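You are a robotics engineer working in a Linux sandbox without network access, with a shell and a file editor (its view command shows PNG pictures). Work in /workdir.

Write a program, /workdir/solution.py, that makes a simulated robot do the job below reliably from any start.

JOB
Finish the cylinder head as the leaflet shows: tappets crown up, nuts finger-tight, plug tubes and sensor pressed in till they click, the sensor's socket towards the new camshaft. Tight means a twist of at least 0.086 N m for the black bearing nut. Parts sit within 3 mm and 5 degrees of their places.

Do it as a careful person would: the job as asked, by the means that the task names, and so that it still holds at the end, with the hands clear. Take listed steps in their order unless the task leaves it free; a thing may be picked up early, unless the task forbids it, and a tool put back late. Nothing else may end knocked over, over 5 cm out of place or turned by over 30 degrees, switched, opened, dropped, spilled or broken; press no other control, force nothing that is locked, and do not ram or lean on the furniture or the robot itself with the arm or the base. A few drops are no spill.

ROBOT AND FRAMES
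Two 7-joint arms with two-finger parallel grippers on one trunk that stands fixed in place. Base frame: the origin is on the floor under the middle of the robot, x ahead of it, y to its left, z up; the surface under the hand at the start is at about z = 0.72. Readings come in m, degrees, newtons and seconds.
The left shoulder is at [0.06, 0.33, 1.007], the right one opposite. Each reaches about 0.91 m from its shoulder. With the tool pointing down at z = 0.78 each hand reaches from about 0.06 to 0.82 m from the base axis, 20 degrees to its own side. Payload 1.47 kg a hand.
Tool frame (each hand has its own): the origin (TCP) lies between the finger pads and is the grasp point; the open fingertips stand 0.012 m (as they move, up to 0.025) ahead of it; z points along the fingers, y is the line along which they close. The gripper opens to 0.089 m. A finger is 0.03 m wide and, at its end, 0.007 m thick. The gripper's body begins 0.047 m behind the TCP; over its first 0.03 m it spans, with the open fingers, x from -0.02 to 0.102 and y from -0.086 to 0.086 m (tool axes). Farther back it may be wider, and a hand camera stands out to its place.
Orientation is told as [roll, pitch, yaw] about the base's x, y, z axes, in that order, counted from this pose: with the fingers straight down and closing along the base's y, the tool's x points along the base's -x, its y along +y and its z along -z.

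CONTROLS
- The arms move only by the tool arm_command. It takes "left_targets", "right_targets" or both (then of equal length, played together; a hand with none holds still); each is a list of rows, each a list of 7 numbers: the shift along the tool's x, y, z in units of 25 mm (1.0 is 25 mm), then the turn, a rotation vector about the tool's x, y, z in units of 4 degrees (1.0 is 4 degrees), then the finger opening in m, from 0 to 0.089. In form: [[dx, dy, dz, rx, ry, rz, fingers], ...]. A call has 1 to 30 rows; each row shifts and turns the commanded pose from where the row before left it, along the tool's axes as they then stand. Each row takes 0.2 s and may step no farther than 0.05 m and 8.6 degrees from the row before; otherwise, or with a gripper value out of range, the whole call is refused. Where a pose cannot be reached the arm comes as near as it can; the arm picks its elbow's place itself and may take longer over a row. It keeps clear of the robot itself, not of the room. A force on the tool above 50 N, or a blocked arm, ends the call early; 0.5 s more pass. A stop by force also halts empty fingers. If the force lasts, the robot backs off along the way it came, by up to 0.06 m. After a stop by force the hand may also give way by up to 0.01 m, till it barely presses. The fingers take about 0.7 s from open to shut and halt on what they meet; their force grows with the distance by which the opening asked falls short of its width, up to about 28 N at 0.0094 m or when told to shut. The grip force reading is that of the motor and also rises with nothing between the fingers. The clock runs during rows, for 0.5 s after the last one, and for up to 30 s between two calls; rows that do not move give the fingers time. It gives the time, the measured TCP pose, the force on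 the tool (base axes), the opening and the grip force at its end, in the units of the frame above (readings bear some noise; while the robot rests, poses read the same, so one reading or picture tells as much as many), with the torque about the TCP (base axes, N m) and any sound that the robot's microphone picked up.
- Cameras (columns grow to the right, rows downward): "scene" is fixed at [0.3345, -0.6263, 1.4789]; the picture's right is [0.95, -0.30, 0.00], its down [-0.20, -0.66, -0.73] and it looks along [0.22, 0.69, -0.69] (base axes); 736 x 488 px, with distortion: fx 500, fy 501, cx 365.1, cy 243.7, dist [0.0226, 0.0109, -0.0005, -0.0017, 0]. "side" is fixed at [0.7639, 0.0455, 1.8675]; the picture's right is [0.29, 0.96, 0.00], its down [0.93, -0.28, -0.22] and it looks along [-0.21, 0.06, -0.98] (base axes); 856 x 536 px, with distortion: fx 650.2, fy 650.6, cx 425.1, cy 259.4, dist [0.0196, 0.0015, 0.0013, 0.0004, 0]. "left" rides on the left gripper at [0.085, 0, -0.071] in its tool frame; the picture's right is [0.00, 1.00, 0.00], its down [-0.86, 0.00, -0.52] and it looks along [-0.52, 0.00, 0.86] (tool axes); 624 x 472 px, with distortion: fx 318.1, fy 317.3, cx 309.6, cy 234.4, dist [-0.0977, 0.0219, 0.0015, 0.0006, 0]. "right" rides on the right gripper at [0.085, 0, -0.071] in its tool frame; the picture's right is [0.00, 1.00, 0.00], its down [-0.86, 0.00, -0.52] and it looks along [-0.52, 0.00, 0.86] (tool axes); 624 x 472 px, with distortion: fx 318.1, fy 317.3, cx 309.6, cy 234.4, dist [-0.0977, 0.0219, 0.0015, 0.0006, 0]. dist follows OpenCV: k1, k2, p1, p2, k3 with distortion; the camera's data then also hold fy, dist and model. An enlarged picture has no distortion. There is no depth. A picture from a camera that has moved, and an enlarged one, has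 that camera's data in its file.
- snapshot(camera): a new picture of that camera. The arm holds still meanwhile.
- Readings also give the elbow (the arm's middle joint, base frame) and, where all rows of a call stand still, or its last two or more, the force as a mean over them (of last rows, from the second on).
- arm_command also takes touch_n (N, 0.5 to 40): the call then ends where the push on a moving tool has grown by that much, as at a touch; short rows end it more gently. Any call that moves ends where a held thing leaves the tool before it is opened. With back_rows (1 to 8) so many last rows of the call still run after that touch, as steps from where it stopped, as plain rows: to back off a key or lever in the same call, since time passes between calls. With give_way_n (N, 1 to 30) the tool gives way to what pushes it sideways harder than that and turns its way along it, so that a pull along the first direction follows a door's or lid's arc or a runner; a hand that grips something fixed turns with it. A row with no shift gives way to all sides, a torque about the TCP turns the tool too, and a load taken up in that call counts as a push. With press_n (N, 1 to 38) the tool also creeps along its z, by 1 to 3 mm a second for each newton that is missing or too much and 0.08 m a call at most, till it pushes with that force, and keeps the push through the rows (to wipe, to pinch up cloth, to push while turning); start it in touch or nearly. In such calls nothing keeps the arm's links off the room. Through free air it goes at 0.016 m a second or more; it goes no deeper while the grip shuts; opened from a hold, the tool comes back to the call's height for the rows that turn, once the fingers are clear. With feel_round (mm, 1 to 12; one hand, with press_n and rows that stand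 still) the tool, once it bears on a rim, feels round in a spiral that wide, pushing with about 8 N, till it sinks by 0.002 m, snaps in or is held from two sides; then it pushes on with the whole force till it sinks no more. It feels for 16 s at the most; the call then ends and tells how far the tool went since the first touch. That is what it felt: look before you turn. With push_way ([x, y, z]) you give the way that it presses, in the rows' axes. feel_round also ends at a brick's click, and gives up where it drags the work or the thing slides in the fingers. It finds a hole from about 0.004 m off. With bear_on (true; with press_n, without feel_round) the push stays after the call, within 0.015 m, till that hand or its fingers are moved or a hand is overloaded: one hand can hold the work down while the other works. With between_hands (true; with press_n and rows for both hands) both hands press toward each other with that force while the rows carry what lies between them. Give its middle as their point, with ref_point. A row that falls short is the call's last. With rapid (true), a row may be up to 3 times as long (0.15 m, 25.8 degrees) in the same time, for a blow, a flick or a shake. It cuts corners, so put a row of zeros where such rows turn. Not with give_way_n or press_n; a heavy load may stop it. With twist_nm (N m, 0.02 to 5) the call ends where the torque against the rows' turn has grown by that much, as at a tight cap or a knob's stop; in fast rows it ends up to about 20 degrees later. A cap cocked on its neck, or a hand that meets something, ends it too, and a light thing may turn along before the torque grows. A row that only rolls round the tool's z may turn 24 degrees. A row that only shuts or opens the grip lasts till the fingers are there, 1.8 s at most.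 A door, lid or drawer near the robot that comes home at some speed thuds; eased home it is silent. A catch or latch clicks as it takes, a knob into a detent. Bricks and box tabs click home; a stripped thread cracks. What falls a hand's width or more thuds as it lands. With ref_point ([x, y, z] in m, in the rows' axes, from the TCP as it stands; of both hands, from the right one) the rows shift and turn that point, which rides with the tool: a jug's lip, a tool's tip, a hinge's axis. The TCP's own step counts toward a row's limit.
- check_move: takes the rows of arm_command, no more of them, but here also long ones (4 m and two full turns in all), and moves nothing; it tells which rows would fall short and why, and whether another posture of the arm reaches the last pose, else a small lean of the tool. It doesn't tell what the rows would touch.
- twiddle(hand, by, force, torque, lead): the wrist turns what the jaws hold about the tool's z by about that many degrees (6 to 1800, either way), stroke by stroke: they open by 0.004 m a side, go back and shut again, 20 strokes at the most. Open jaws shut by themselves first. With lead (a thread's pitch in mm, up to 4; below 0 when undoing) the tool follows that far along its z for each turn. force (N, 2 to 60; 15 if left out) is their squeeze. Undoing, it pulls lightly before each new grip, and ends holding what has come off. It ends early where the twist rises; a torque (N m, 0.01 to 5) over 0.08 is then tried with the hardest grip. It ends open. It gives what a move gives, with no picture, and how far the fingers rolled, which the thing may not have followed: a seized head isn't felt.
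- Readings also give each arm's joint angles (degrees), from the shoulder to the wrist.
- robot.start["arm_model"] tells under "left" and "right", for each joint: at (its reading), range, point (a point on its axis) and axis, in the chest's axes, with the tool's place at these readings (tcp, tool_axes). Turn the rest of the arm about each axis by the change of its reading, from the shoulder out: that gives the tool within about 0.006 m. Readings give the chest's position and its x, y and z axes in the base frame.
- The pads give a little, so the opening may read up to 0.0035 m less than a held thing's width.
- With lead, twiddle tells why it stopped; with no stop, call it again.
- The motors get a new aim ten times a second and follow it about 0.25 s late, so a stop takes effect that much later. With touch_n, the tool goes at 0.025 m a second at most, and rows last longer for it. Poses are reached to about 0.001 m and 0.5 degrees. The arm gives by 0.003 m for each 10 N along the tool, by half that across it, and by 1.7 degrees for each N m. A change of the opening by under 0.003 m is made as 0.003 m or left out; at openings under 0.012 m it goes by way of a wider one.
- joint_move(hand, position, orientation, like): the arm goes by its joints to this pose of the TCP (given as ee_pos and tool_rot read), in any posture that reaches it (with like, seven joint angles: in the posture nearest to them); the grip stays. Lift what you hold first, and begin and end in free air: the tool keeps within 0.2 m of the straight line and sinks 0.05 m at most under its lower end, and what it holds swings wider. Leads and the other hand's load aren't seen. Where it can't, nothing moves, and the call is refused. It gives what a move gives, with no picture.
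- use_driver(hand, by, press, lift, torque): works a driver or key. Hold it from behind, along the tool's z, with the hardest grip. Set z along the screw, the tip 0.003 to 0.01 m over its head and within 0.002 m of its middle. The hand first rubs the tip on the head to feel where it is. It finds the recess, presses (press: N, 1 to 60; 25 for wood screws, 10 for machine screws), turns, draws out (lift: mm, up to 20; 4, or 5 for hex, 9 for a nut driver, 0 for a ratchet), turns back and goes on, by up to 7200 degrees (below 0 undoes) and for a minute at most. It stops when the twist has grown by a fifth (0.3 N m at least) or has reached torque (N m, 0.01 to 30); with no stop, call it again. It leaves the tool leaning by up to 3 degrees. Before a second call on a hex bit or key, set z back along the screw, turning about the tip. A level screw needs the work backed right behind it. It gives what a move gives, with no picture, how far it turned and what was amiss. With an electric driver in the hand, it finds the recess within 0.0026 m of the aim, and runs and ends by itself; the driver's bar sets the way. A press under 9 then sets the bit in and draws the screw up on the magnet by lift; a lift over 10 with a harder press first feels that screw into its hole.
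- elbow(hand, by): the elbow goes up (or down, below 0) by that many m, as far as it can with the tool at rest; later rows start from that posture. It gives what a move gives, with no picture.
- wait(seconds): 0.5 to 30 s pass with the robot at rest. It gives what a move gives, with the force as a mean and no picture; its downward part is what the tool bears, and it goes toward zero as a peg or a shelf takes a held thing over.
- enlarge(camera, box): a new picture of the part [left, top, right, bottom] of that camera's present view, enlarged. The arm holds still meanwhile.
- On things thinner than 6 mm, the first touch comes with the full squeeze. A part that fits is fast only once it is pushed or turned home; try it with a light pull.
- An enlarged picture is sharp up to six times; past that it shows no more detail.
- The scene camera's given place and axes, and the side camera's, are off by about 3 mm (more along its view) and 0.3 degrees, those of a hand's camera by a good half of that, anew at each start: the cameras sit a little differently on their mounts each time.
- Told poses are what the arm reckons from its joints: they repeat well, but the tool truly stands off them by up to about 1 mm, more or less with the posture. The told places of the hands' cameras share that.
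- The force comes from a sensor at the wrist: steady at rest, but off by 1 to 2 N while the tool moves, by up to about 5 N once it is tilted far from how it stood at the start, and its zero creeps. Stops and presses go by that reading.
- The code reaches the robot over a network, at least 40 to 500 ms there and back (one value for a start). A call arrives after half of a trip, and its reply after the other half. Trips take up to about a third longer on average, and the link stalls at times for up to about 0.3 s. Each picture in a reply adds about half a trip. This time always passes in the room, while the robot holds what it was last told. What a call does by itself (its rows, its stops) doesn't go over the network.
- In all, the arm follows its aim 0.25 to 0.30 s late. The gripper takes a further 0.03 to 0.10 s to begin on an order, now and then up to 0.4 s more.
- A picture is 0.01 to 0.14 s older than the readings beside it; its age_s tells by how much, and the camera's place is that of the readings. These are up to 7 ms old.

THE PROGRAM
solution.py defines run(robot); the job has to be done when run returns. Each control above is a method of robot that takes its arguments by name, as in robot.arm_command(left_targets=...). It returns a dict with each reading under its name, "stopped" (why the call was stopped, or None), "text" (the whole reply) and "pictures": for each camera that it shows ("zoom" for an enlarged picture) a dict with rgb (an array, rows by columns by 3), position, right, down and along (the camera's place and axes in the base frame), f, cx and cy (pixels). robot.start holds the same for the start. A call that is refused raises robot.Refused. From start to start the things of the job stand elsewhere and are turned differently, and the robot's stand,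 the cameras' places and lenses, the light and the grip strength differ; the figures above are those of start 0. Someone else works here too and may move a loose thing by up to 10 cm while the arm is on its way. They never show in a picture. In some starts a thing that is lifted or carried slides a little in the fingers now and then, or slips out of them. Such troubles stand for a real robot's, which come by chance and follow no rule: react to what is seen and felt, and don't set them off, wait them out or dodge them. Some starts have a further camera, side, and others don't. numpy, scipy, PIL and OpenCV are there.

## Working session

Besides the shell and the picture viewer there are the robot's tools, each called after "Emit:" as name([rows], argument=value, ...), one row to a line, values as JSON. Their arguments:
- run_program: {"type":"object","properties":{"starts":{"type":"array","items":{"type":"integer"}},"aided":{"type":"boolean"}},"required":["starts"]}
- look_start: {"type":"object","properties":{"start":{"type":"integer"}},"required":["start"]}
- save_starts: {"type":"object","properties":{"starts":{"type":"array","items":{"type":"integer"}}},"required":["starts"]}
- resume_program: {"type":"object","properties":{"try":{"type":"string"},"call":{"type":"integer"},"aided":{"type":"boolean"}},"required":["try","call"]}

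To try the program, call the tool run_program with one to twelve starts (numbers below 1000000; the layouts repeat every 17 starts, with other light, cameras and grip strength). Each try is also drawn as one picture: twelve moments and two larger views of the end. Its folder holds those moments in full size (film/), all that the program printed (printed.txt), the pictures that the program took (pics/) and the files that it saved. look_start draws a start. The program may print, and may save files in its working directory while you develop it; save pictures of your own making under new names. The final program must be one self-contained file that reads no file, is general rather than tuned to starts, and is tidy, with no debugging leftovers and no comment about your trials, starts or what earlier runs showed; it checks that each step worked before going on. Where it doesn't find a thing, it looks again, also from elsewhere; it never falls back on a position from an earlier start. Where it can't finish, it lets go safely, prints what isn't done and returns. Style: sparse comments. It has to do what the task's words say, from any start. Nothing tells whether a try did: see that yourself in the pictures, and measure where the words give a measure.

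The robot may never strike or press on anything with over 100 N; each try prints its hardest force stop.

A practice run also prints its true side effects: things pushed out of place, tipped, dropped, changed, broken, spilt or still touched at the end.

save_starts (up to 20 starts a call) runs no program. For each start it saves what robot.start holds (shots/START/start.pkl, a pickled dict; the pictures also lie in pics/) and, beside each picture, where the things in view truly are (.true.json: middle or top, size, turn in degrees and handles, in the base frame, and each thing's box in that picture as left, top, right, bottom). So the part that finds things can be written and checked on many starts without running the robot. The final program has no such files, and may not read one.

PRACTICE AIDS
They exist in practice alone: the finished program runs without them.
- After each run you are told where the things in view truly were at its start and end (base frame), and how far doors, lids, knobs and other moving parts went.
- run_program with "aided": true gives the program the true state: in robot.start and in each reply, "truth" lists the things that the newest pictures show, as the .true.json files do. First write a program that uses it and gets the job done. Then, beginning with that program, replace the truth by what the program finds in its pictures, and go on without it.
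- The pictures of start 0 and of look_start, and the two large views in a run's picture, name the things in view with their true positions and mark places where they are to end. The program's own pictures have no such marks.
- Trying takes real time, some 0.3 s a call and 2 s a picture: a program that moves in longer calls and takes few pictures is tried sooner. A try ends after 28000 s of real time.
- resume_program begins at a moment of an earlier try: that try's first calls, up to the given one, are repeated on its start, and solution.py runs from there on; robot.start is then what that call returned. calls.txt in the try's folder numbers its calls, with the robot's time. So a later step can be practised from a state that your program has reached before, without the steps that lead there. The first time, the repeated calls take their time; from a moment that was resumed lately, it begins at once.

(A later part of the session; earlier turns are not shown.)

Emit:
run_program(starts=[0], aided=true)

```text
start 0: the program ran to its end; ended at 3 s after 5 calls; force stops 0; side effects: none; picture: runs/003_start0/film.png
truly, at the start (base frame, m): bucket tappet middle [0.551, 0.371, 0.732], turned -92.0 degrees; bucket tappet middle [0.365, 0.243, 0.732], turned 175.0 degrees; bucket tappet middle [0.746, 0.244, 0.732], turned 95.0 degrees; bucket tappet middle [0.394, 0.46, 0.732], turned 145.0 degrees; bucket tappet middle [0.499, 0.54, 0.732], turned -16.0 degrees; bucket tappet middle [0.627, 0.373, 0.732], turned -67.0 degrees; inlet camshaft middle [0.427, 0.161, 0.75], turned -90.0 degrees; bearing cap middle [0.539, -0.276, 0.73], turned 63.0 degrees; bearing cap middle [0.635, -0.236, 0.73], turned -14.0 degrees; bearing cap middle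 [0.391, -0.237, 0.73], turned -176.0 degrees; black bearing nut middle [0.394, -0.154, 0.725], turned 113.0 degrees; black bearing nut middle [0.757, 0.013, 0.725], turned -6.0 degrees; plug tube middle [0.74, 0.352, 0.733], turned 116.0 degrees; black bearing nut middle [0.577, -0.104, 0.725], turned 177.0 degrees; black bearing nut middle [0.724, -0.077, 0.725], turned -116.0 degrees; plug tube middle [0.851, 0.461, 0.733], turned -117.0 degrees
truly, at the end (base frame, m): bucket tappet middle [0.551, 0.371, 0.732], turned -92.0 degrees; bucket tappet middle [0.365, 0.243, 0.732], turned 175.0 degrees; bucket tappet middle [0.746, 0.244, 0.732], turned 95.0 degrees; bucket tappet middle [0.394, 0.46, 0.732], turned 145.0 degrees; bucket tappet middle [0.499, 0.54, 0.732], turned -16.0 degrees; bucket tappet middle [0.627, 0.373, 0.732], turned -67.0 degrees; inlet camshaft middle [0.427, 0.161, 0.75], turned -90.0 degrees; bearing cap middle [0.539, -0.276, 0.73], turned 63.0 degrees; bearing cap middle [0.635, -0.236, 0.73], turned -14.0 degrees; bearing cap middle [0.391, -0.237, 0.73], turned -176.0 degrees; black bearing nut middle [0.394, -0.154, 0.725], turned 113.0 degrees; black bearing nut middle [0.757, 0.013, 0.725], turned -6.0 degrees; plug tube middle [0.74, 0.352, 0.733], turned 116.0 degrees; black bearing nut middle [0.577, -0.104, 0.725], turned 177.0 degrees; black bearing nut middle [0.724, -0.077, 0.725], turned -116.0 degrees; plug tube middle [0.851, 0.461, 0.733], turned -117.0 degrees
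0.72, 0.744]}, {'name': 'bucket tappet', 'centre': [0.746, 0.244, 0.732], 'size': [0.028, 0.028, 0.024], 'yaw': 95.0, 'tilt': 0, 'foot_top_z': [0.72, 0.744]}, {'name': 'bucket tappet', 'centre': [0.394, 0.46, 0.732], 'size': [0.028, 0.028, 0.024], 'yaw': 145.0, 'tilt': 0, 'foot_top_z': [0.72, 0.744]}, {'name': 'bucket tappet', 'centre': [0.499, 0.54, 0.732], 'size': [0.028, 0.028, 0.024], 'yaw': -16.0, 'tilt': 0, 'foot_top_z': [0.72, 0.744]}, {'name': 'bucket tappet', 'centre': [0.627, 0.373, 0.732], 'size': [0.028, 0.028, 0.024], 'yaw': -67.0, 'tilt': 0, 'foot_top_z': [0.72, 0.744]}, {'name': 'inlet camshaft', 'centre': [0.427, 0.161, 0.75], 'size': [0.306, 0.052, 0.053], 'yaw': -90.0, 'tilt': 5, 'foot_top_z': [0.721, 0.779]}, {'name': 'bearing cap', 'centre': [0.539, -0.276, 0.73], 'size': [0.016, 0.06, 0.02], 'yaw': 63.0, 'tilt': 0, 'foot_top_z': [0.72, 0.74]}, {'name': 'bearing cap', 'centre': [0.635, -0.236, 0.73], 'size': [0.016, 0.06, 0.02], 'yaw': -14.0, 'tilt': 0, 'foot_top_z': [0.72, 0.74]}, {'name': 'bearing cap', 'centre': [0.391, -0.237, 0.73], 'size': [0.016, 0.06, 0.02], 'yaw': -176.0, 'tilt': 0, 'foot_top_z': [0.72, 0.74]}, {'name': 'black bearing nut', 'centre': [0.394, -0.154, 0.725], 'size': [0.017, 0.017, 0.011], 'yaw': 113.0, 'tilt': 0, 'foot_top_z': [0.72, 0.731]}, {'name': 'black bearing nut', 'centre': [0.757, 0.013, 0.725], 'size': [0.017, 0.017, 0.011], 'yaw': -6.0, 'tilt': 0, 'foot_top_z': [0.72, 0.731]}, {'name': 'plug tube', 'centre': [0.74, 0.352, 0.733], 'size': [0.028, 0.028, 0.064], 'yaw': 116.0, 'tilt': 89, 'foot_top_z': [0.719, 0.748]}, {'name': 'black bearing nut', 'centre': [0.577, -0.104, 0.725], 'size': [0.017, 0.017, 0.011], 'yaw': 177.0, 'tilt': 0, 'foot_top_z': [0.72, 0.731]}, {'name': 'black bearing nut', 'centre': [0.724, -0.077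, 0.725], 'size': [0.017, 0.017, 0.011], 'yaw': -116.0, 'tilt': 0, 'foot_top_z': [0.72, 0.731]}, {'name': 'plug tube', 'centre': [0.851, 0.461, 0.733], 'size': [0.028, 0.028, 0.064], 'yaw': -117.0, 'tilt': 89, 'foot_top_z': [0.719, 0.748]}]
['Refused', '__class__', '__delattr__', '__dict__', '__dir__', '__doc__', '__eq__', '__firstlineno__', '__format__', '__ge__', '__getattr__', '__getattribute__', '__getstate__', '__gt__', '__hash__', '__init__', '__init_subclass__', '__le__', '__lt__', '__module__', '__ne__', '__new__', '__reduce__', '__reduce_ex__', '__repr__', '__setattr__', '__sizeof__', '__static_attributes__', '__str__', '__subclasshook__', '__weakref__', '_answer', '_n', 'start']
```

```bash
cd /workdir; ls -R runs/003_start0; head -c 2500 runs/003_start0/printed.txt; cat runs/003_start0/calls.txt
```

```text
runs/003_start0:
calls.txt
film
film.png
pics
printed.txt
solution.py

runs/003_start0/film:
00_0s.png
01_0s.png
02_0s.png
03_0s.png
04_0s.png
05_0s.png
06_3s.png
07_3s.png
08_3s.png
09_3s.png
10_3s.png
11_3s.png

runs/003_start0/pics:
000_left.json
000_left.png
000_right.json
000_right.png
000_scene.json
000_scene.png
000_side.json
000_side.png
001_zoom.json
001_zoom.png
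002_zoom.json
002_zoom.png
003_zoom.json
003_zoom.png
004_zoom.json
004_zoom.png
005_zoom.json
005_zoom.png
1.74 times; it has an f, cx and cy of its own
{'position': array([ 0.3345, -0.6263,  1.4789]), 'right': array([ 0.9544, -0.2985,  0.    ]), 'down': array([-0.205 , -0.6555, -0.7268]), 'along': array([ 0.217 ,  0.6937, -0.6869]), 'f': 872.3, 'cx': 92.9, 'cy': 284.1, 'age_s': 0.083} (486, 736, 3)
dict_keys(['stopped', 'text', '5.83 times; it has an f, cx and cy of its own', 'truth', 'pictures'])
[{'name': 'bucket tappet', 'centre': [0.551, 0.371, 0.732], 'size': [0.028, 0.028, 0.024], 'yaw': -92.0, 'tilt': 0, 'foot_top_z': [0.72, 0.744]}, {'name': 'bucket tappet', 'centre': [0.365, 0.243, 0.732], 'size': [0.028, 0.028, 0.024], 'yaw': 175.0, 'tilt': 0, 'foot_top_z': [0.72, 0.744]}, {'name': 'bucket tappet', 'centre': [0.746, 0.244, 0.732], 'size': [0.028, 0.028, 0.024], 'yaw': 95.0, 'tilt': 0, 'foot_top_z': [0.72, 0.744]}, {'name': 'bucket tappet', 'centre': [0.394, 0.46, 0.732], 'size': [0.028, 0.028, 0.024], 'yaw': 145.0, 'tilt': 0, 'foot_top_z': [0.72, 0.744]}, {'name': 'bucket tappet', 'centre': [0.499, 0.54, 0.732], 'size': [0.028, 0.028, 0.024], 'yaw': -16.0, 'tilt': 0, 'foot_top_z': [0.72, 0.744]}, {'name': 'bucket tappet', 'centre': [0.627, 0.373, 0.732], 'size': [0.028, 0.028, 0.024], 'yaw': -67.0, 'tilt': 0, 'foot_top_z': [0.72, 0.744]}, {'name': 'inlet camshaft', 'centre': [0.427, 0.161, 0.75], 'size': [0.306, 0.052, 0.053], 'yaw': -90.0, 'tilt': 5, 'foot_top_z': [0.721, 0.779]}, {'name': 'bearing cap', 'centre': [0.539, -0.276, 0.73], 'size': [0.016, 0.06, 0.02], 'yaw': 63.0, 'tilt': 0, 'foot_top_z': [0.72, 0.74]}, {'name': 'bearing cap', 'centre': [0.635, -0.236, 0.73], 'size': [0.016, 0.06, 0.02], 'yaw': -14.0, 'tilt': 0, 'foot_top_z': [0.72, 0.74]}, {'name':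 'bearing cap', 'centre': [0.391, -0.237, 0.73], 'size': [0.016, 0.06, 0.02], 'yaw': -176.0, 'tilt': 0, 'foot_top_z': [0.72, 0.74]}, {'name': 'black bearing nut', 'centre': [0.394, -0.154, 0.725], 'size': [0.017, 0.017, 0.011], 'yaw': 113.0, 'tilt': 0, 'foot_top_z': [0.72, 0.731]}, {'name': 'black bearing nut', 'centre': [0.757, 0.013, 0.725], 'size': [0.017, 0.017, 0.011], 'yaw': -6.0, 'tilt': 0, 'foot_top_z': [0.72, 0.731]}, {'name': 'plug tube', 'centre': [0.74, 0.352, 0.733], 'size': [0.028, 0.028, 0.064], 'yaw': 116.0, 'tilt': 89, 'foot_top_z': [0.719, 0.748]}, {'name': 'black bearing nut', 'centre': [0.577, -0.104, 0.725], 'size': [0.017, 0.017, 0.011], 'yaw': 177.0, 'tilt': 0, 'foot_top_z': [0.72, 0.731]}, {'name': 'black bearing nut', 'centre': [0.724, -0.077, 0.725], 'size': [0.017,1 0.3 s enlarge
2 0.8 s enlarge
3 1.4 s enlarge
4 1.9 s enlarge
5 2.4 s enlarge
```

View /workdir/v/all_side0.png

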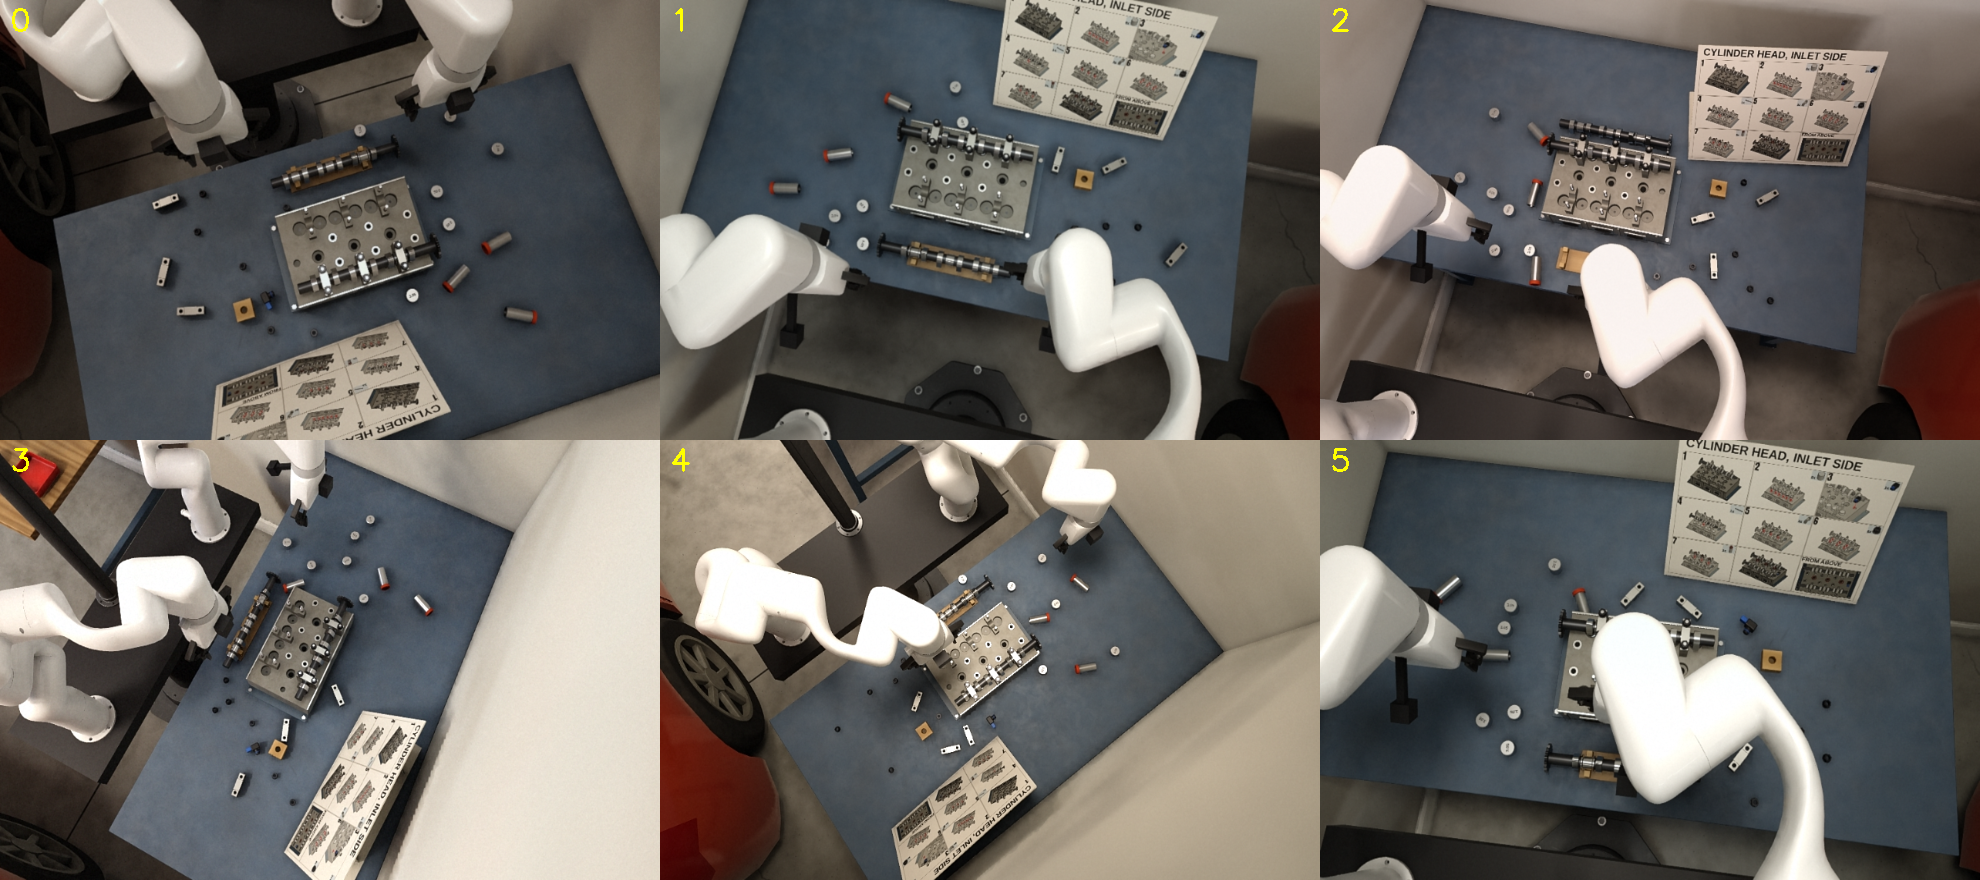

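View /workdir/v/all_side1.png

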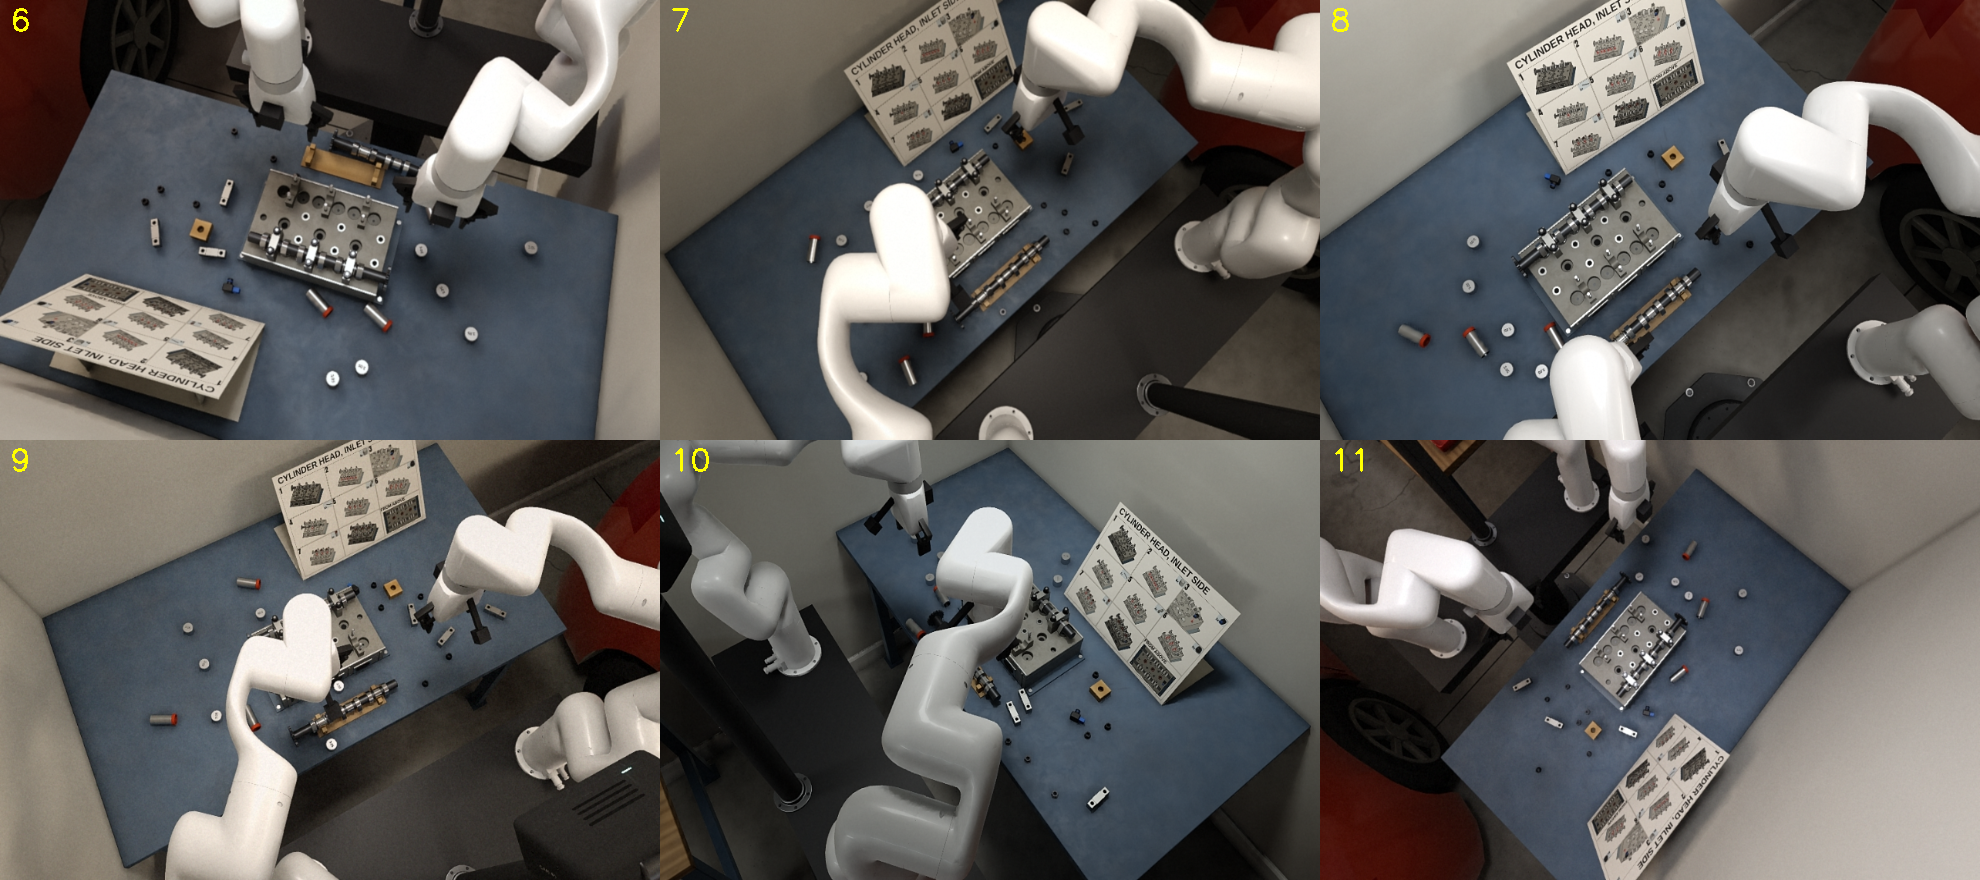

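View /workdir/v/all_side2.png

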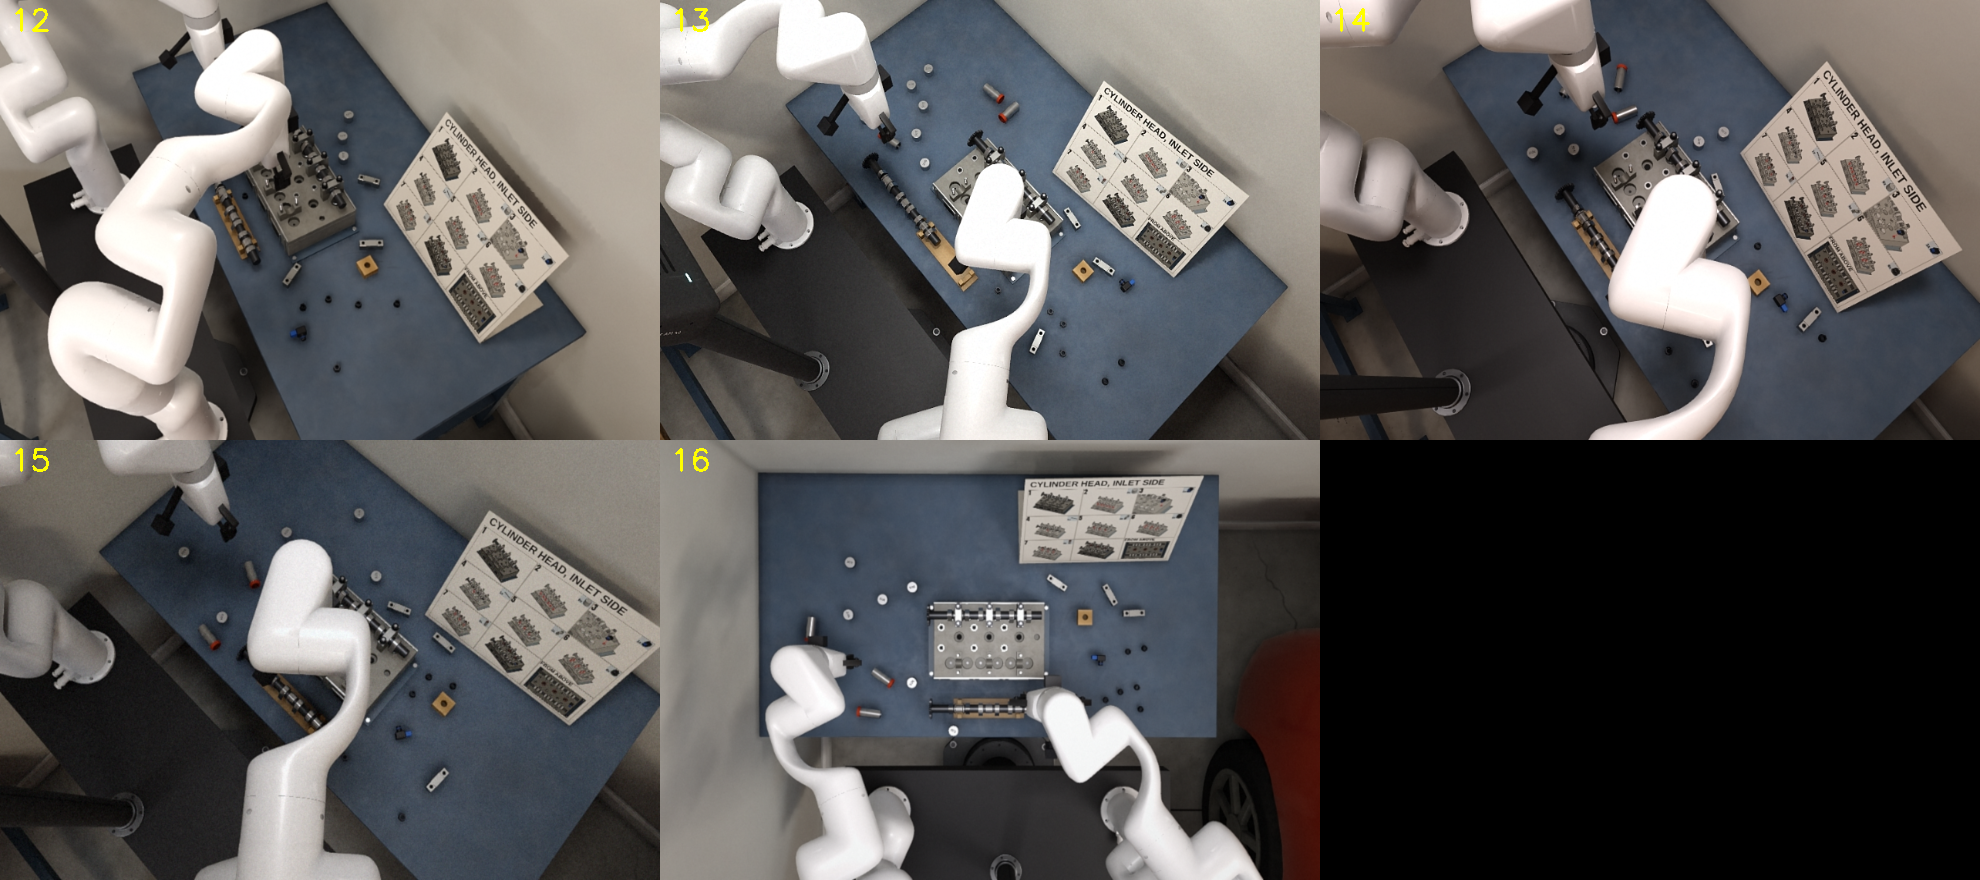

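View /workdir/runs/003_start0/pics/004_zoom.png

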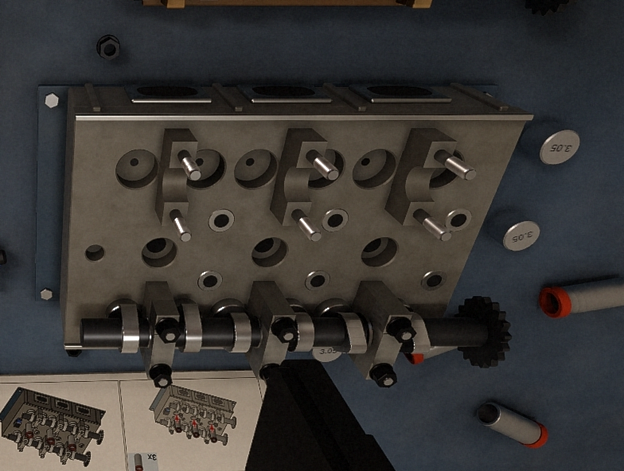

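View /workdir/runs/003_start0/pics/005_zoom.png

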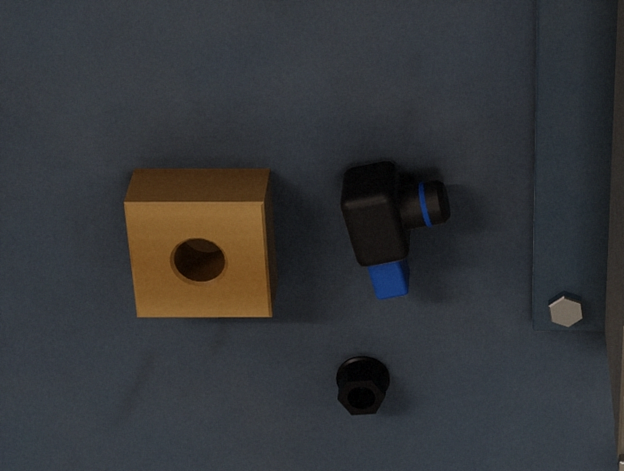

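```bash
cd /workdir; cat > solution.py <<'E'
import numpy as np, cv2
def run(robot):
    r=robot.enlarge(camera='side',box=[430,0,790,215])
    for y in (20,75,125):
        for x in (440,540,640):
            robot.enlarge(camera='side',box=[x,y,x+135,y+85])
E
```

```text
(no output)
```

Emit:
run_program(starts=[5])

```text
start 5: the program ran to its end; ended at 1 s after 10 calls; force stops 0; side effects: none; picture: runs/004_start5/film.png
truly, at the start (base frame, m): bucket tappet middle [0.617, 0.19, 0.732], turned -87.0 degrees; bucket tappet middle [0.383, 0.204, 0.732], turned 64.0 degrees; bucket tappet middle [0.569, 0.195, 0.732], turned -92.0 degrees; bucket tappet middle [0.337, 0.145, 0.732], turned 6.0 degrees; bucket tappet middle [0.716, 0.111, 0.732], turned 175.0 degrees; bucket tappet middle [0.405, 0.143, 0.732], turned 104.0 degrees; inlet camshaft middle [0.327, -0.089, 0.75], turned -90.0 degrees; bearing cap middle [0.672, -0.066, 0.73], turned 53.0 degrees; bearing cap middle [0.658, -0.19, 0.73], turned -35.0 degrees; bearing cap middle [0.373, -0.32, 0.73], turned 55.0 degrees; black bearing nut middle [0.437, -0.439, 0.725], turned 137.0 degrees; black bearing nut middle [0.393, -0.494, 0.725], turned -169.0 degrees; plug tube middle [0.64, 0.336, 0.733], turned -39.0 degrees; black bearing nut middle [0.472, -0.32, 0.725], turned 75.0 degrees; black bearing nut middle [0.372, -0.428, 0.725], turned 41.0 degrees; plug tube middle [0.639, 0.038, 0.733], turned -154.0 degrees
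truly, at the end (base frame, m): bucket tappet middle [0.617, 0.19, 0.732], turned -87.0 degrees; bucket tappet middle [0.383, 0.204, 0.732], turned 64.0 degrees; bucket tappet middle [0.569, 0.195, 0.732], turned -92.0 degrees; bucket tappet middle [0.337, 0.145, 0.732], turned 6.0 degrees; bucket tappet middle [0.716, 0.111, 0.732], turned 175.0 degrees; bucket tappet middle [0.405, 0.143, 0.732], turned 104.0 degrees; inlet camshaft middle [0.327, -0.089, 0.75], turned -90.0 degrees; bearing cap middle [0.672, -0.066, 0.73], turned 53.0 degrees; bearing cap middle [0.658, -0.19, 0.73], turned -35.0 degrees; bearing cap middle [0.373, -0.32, 0.73], turned 55.0 degrees; black bearing nut middle [0.437, -0.439, 0.725], turned 137.0 degrees; black bearing nut middle [0.393, -0.494, 0.725], turned -169.0 degrees; plug tube middle [0.64, 0.336, 0.733], turned -39.0 degrees; black bearing nut middle [0.472, -0.32, 0.725], turned 75.0 degrees; black bearing nut middle [0.372, -0.428, 0.725], turned 41.0 degrees; plug tube middle [0.639, 0.038, 0.733], turned -154.0 degrees
```

```bash
cd /workdir; python3 -c "
import cv2,numpy as np
ims=[cv2.resize(cv2.imread(f'runs/004_start5/pics/{i:03d}_zoom.png'),(660,414)) for i in range(2,11)]
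cv2.imwrite('v/leaf.png',np.vstack([np.hstack(ims[i:i+3]) for i in (0,3,6)]))"
```

```text
(no output)
```

View /workdir/v/leaf.png

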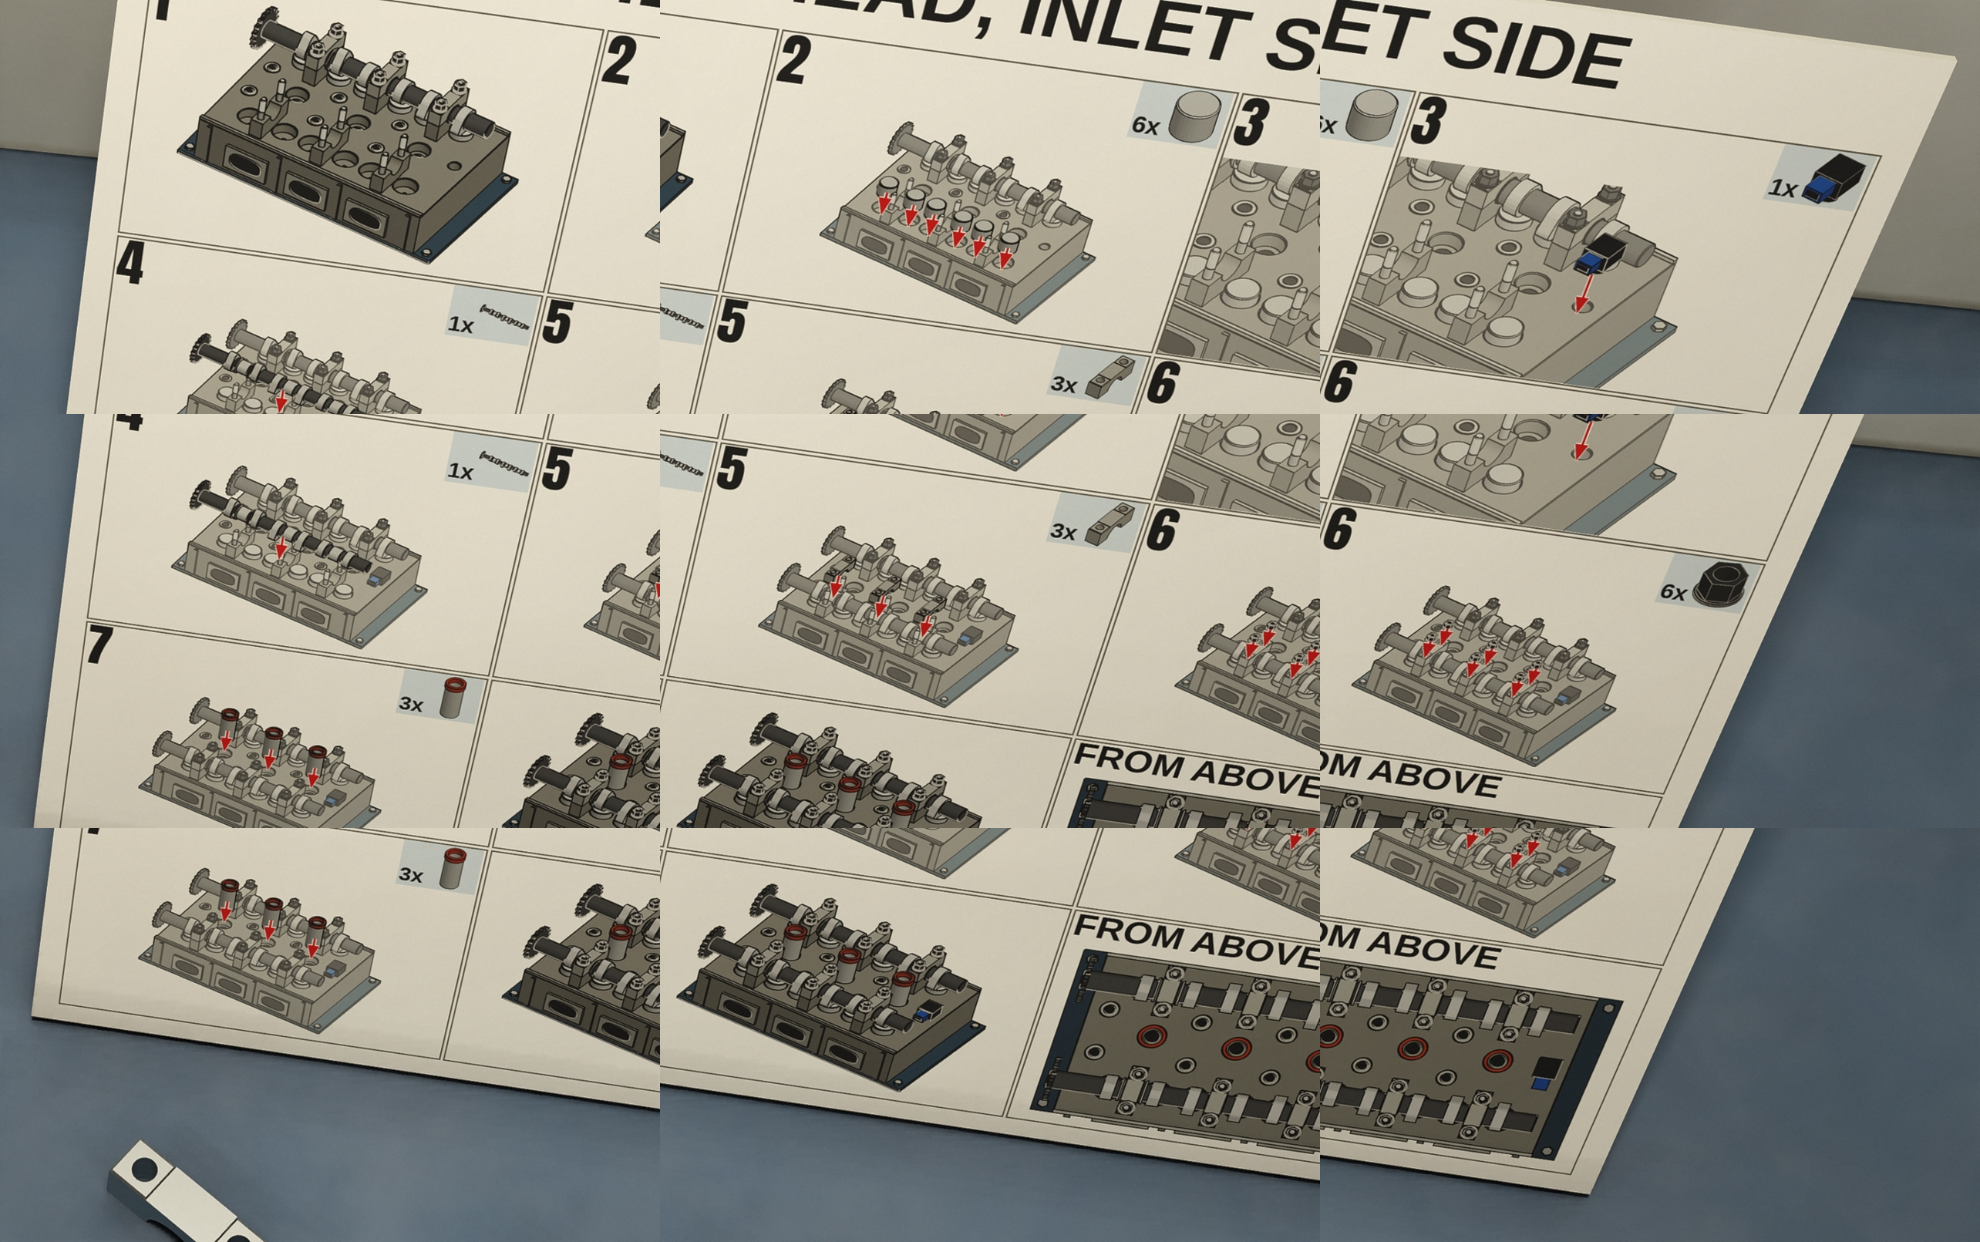

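```bash
cd /workdir; python3 -c "
import json,glob,pickle,collections
import numpy as np
A=collections.defaultdict(list)
for s in range(17):
    th={}
    for f in glob.glob(f'shots/{s}/pics/*.true.json'):
        for t in json.load(open(f))['things']:
            th[(t['name'],str(t['centre']))]=t
    for t in th.values():
        A[t['name']].append(t)
        if t['name']=='inlet camshaft': print(s,t['centre'],t['yaw'],t['tilt'],t['foot_top_z'])
        if t['name']=='plug tube': print('      tube',t['centre'],t['yaw'],t['tilt'],t['foot_top_z'])
for n,l in A.items():
    c=np.array([t['centre'] for t in l]); print(n,c.min(0),c.max(0),set(t['tilt'] for t in l),set(tuple(t['foot_top_z']) for t in l), set(tuple(t['size']) for t in l))
"
```

```text
0 [0.427, 0.161, 0.75] -90.0 5 [0.721, 0.779]
      tube [0.74, 0.352, 0.733] 116.0 89 [0.719, 0.748]
      tube [0.851, 0.461, 0.733] -117.0 89 [0.719, 0.748]
1 [0.477, 0.111, 0.75] -90.0 5 [0.721, 0.779]
      tube [0.807, 0.302, 0.733] -103.0 89 [0.719, 0.748]
      tube [0.659, 0.414, 0.733] -70.0 89 [0.719, 0.748]
2 [0.809, -0.029, 0.74] 88.0 5 [0.705, 0.775]
      tube [0.433, 0.093, 0.733] 133.0 89 [0.718, 0.748]
      tube [0.773, 0.175, 0.733] 54.0 89 [0.719, 0.748]
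3 [0.327, 0.111, 0.75] -90.0 5 [0.721, 0.779]
      tube [0.775, 0.389, 0.733] 154.0 89 [0.719, 0.748]
      tube [0.631, 0.412, 0.733] 128.0 89 [0.719, 0.748]
4 [0.327, 0.111, 0.75] -90.0 5 [0.721, 0.779]
      tube [0.504, 0.5, 0.733] 15.0 89 [0.719, 0.748]
      tube [0.514, 0.325, 0.733] -116.0 89 [0.719, 0.748]
5 [0.327, -0.089, 0.75] -90.0 5 [0.721, 0.779]
      tube [0.64, 0.336, 0.733] -39.0 89 [0.719, 0.748]
      tube [0.639, 0.038, 0.733] -154.0 89 [0.719, 0.748]
6 [0.287, 0.008, 0.74] 87.0 8 [0.704, 0.776]
      tube [0.639, -0.066, 0.733] -119.0 89 [0.719, 0.748]
      tube [0.369, 0.12, 0.733] 32.0 89 [0.719, 0.748]
7 [0.327, 0.111, 0.75] -90.0 5 [0.721, 0.779]
      tube [0.316, 0.422, 0.733] 166.0 89 [0.719, 0.748]
      tube [0.703, 0.441, 0.733] 136.0 89 [0.719, 0.748]
8 [0.427, 0.011, 0.75] -90.0 5 [0.721, 0.779]
      tube [0.522, 0.189, 0.733] 88.0 89 [0.714, 0.752]
      tube [0.626, 0.328, 0.733] -177.0 89 [0.719, 0.748]
9 [0.377, 0.061, 0.75] -90.0 5 [0.721, 0.779]
      tube [0.822, 0.138, 0.733] 54.0 89 [0.719, 0.748]
      tube [0.474, 0.286, 0.733] 2.0 89 [0.719, 0.748]
10 [0.427, 0.061, 0.75] -90.0 5 [0.721, 0.779]
      tube [0.367, 0.223, 0.733] 96.0 89 [0.719, 0.748]
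      tube [0.649, 0.366, 0.733] 49.0 89 [0.719, 0.748]
11 [0.377, 0.061, 0.75] -90.0 5 [0.721, 0.779]
      tube [0.482, 0.436, 0.733] 98.0 89 [0.719, 0.748]
      tube [0.643, 0.308, 0.733] -72.0 89 [0.719, 0.748]
12 [0.327, 0.111, 0.75] -90.0 5 [0.721, 0.779]
      tube [0.544, 0.375, 0.733] 105.0 89 [0.719, 0.748]
      tube [0.485, 0.473, 0.733] 104.0 89 [0.719, 0.748]
13 [0.327, 0.182, 0.749] -91.0 1 [0.72, 0.777]
      tube [0.41, 0.351, 0.733] -77.0 89 [0.719, 0.748]
      tube [0.723, 0.189, 0.733] 4.0 89 [0.719, 0.748]
14 [0.327, 0.061, 0.75] -90.0 5 [0.721, 0.779]
      tube [0.563, 0.292, 0.733] -13.0 89 [0.719, 0.748]
      tube [0.492, 0.445, 0.733] -153.0 89 [0.719, 0.748]
15 [0.327, -0.089, 0.75] -90.0 5 [0.721, 0.779]
      tube [0.294, 0.157, 0.733] 83.0 89 [0.719, 0.748]
      tube [0.48, 0.195, 0.733] 63.0 89 [0.719, 0.748]
16 [0.327, 0.061, 0.75] -90.0 5 [0.721, 0.779]
      tube [0.314, 0.385, 0.733] -98.0 89 [0.719, 0.748]
      tube [0.408, 0.346, 0.733] 56.0 89 [0.719, 0.748]
bucket tappet [ 0.267 -0.046  0.732] [0.877 0.571 0.732] {0} {(0.72, 0.744)} {(0.028, 0.028, 0.024)}
inlet camshaft [ 0.287 -0.089  0.74 ] [0.809 0.182 0.75 ] {8, 1, 5} {(0.72, 0.777), (0.705, 0.775), (0.704, 0.776), (0.721, 0.779)} {(0.306, 0.052, 0.053)}
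bearing cap [ 0.347 -0.47   0.73 ] [0.763 0.042 0.73 ] {0} {(0.72, 0.74)} {(0.016, 0.06, 0.02)}
black bearing nut [ 0.268 -0.526  0.725] [0.757 0.164 0.725] {0} {(0.72, 0.731)} {(0.017, 0.017, 0.011)}
plug tube [ 0.294 -0.066  0.733] [0.851 0.5   0.733] {89} {(0.719, 0.748), (0.718, 0.748), (0.714, 0.752)} {(0.028, 0.028, 0.064)}
```

View /workdir/v/all_right0.png

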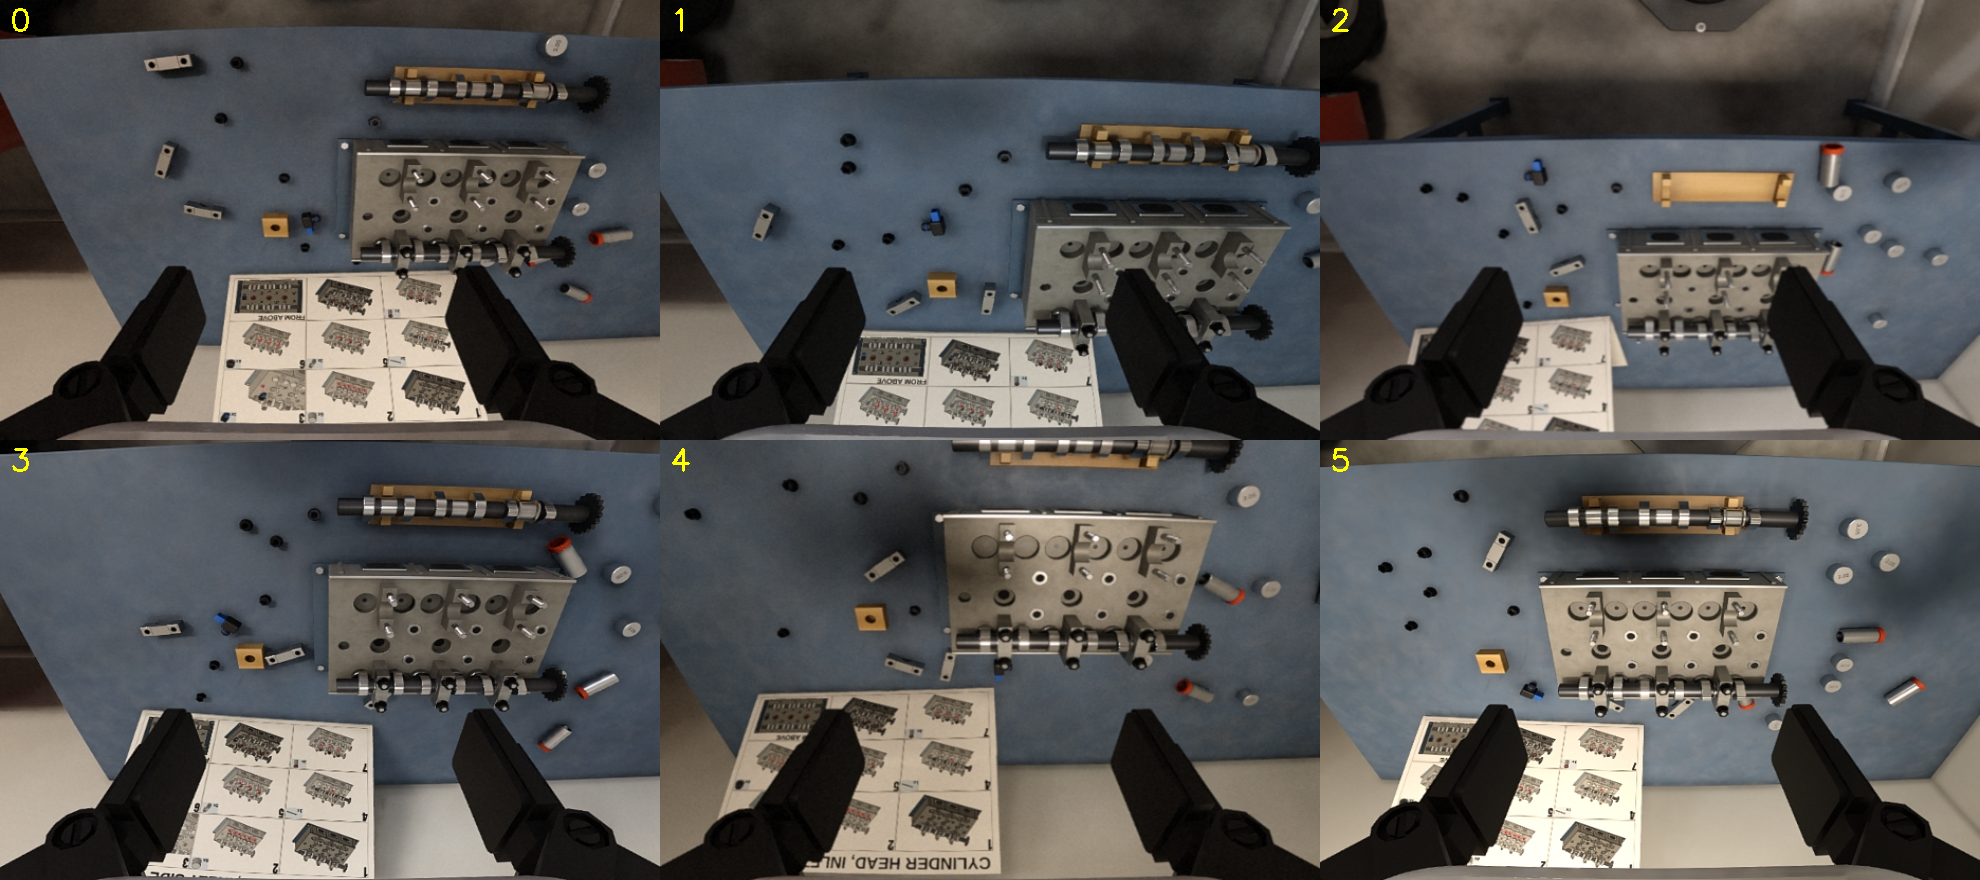

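```bash
mkdir -p /workdir/dev; cd /workdir; cat > dev/base0.py <<'E'
import numpy as np, cv2, pickle
from scipy.spatial.transform import Rotation as Rot
R0=np.diag([-1.,1,-1])
def rpy(r,p,y): return Rot.from_euler('xyz',[r,p,y],degrees=True).as_matrix()@R0
class A:
    def __init__(s,robot,side):
        s.robot,s.side=robot,side; s.last=robot.start; s.w=0.089
    def pose(s):
        return np.array(s.last[s.side+'_ee_pos']), rpy(*s.last[s.side+'_tool_rot'])
    def go(s,p,R=None,w=None,step=0.04,**k):
        p0,R0_=s.pose()
        if R is None: R=R0_
        if w is not None: s.w=w
        p=np.array(p,float)
        rv=Rot.from_matrix(R0_.T@R).as_rotvec()
        n=int(max(1,np.ceil(np.linalg.norm(p-p0)/step),np.ceil(np.degrees(np.linalg.norm(rv))/8)))
        rows=[];Rc=R0_
        for i in range(n):
            rows.append(list(Rc.T@(p-p0)/n/0.025)+list(np.degrees(rv)/n/4)+[s.w])
            Rc=Rc@Rot.from_rotvec(rv/n).as_matrix()
        for i in range(0,n,30):
            s.last=s.robot.arm_command(**{s.side+'_targets':[[float(v) for v in r] for r in rows[i:i+30]]},**k)
        q,Rq=s.pose()
        print(s.side,'t',s.last['t'],'err',np.round((q-p)*1000,1),round(np.degrees(Rot.from_matrix(Rq.T@R).magnitude()),2),s.last[s.side+'_joint angles'],s.last['stopped'],list(s.last['pictures']),s.last[s.side+'_ft_force'],s.last[s.side+'_gripper_width'])
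        return s.last
    def zoom(s,P,rad):
        p,R=s.pose()
        c=p+R@[0.085,0,-0.071]; al=R@[-0.518,0,0.8554]; dn=R@[-0.8554,0,-0.518]; rt=R@[0,1,0]
        d=np.array(P)-c; z=d@al; x,y=d@rt/z,d@dn/z; k=1-0.0977*(x*x+y*y)+0.0219*(x*x+y*y)**2
        u,v=309.6+318*x*k,234.4+317*y*k; h=318*rad/z
        box=[int(max(0,u-h*1.32)),int(max(0,v-h)),int(min(624,u+h*1.32)),int(min(472,v+h))]
        r=s.robot.enlarge(camera=s.side,box=box); z=r['pictures']['zoom']; print('zoom',box,z['f'],z['cx'],z['cy'],z['rgb'].shape)
        return z
E
cat dev/base0.py > solution.py; cat >> solution.py <<'E'
def run(robot):
    L,R=A(robot,'left'),A(robot,'right')
    L.go([0.35,0.55,1.05])
    print(L.last['text'])
    for yaw in (0,-90,-180,-270):
        M=rpy(0,0,yaw)
        R.go([0.6,0.13,0.99],M)
        R.go([0.6,0.13,0.99],M)
        robot.snapshot(camera='right')
        R.zoom([0.6,0.13,0.8],0.12)
        R.zoom([0.55,0.05,0.8],0.05)
        R.zoom([0.55,0.13,0.8],0.05)
        R.zoom([0.55,0.21,0.8],0.05)
        R.zoom([0.61,0.03,0.8],0.05)
        R.zoom([0.61,0.13,0.8],0.05)
        R.zoom([0.61,0.21,0.8],0.05)
E
```

```text
(no output)
```

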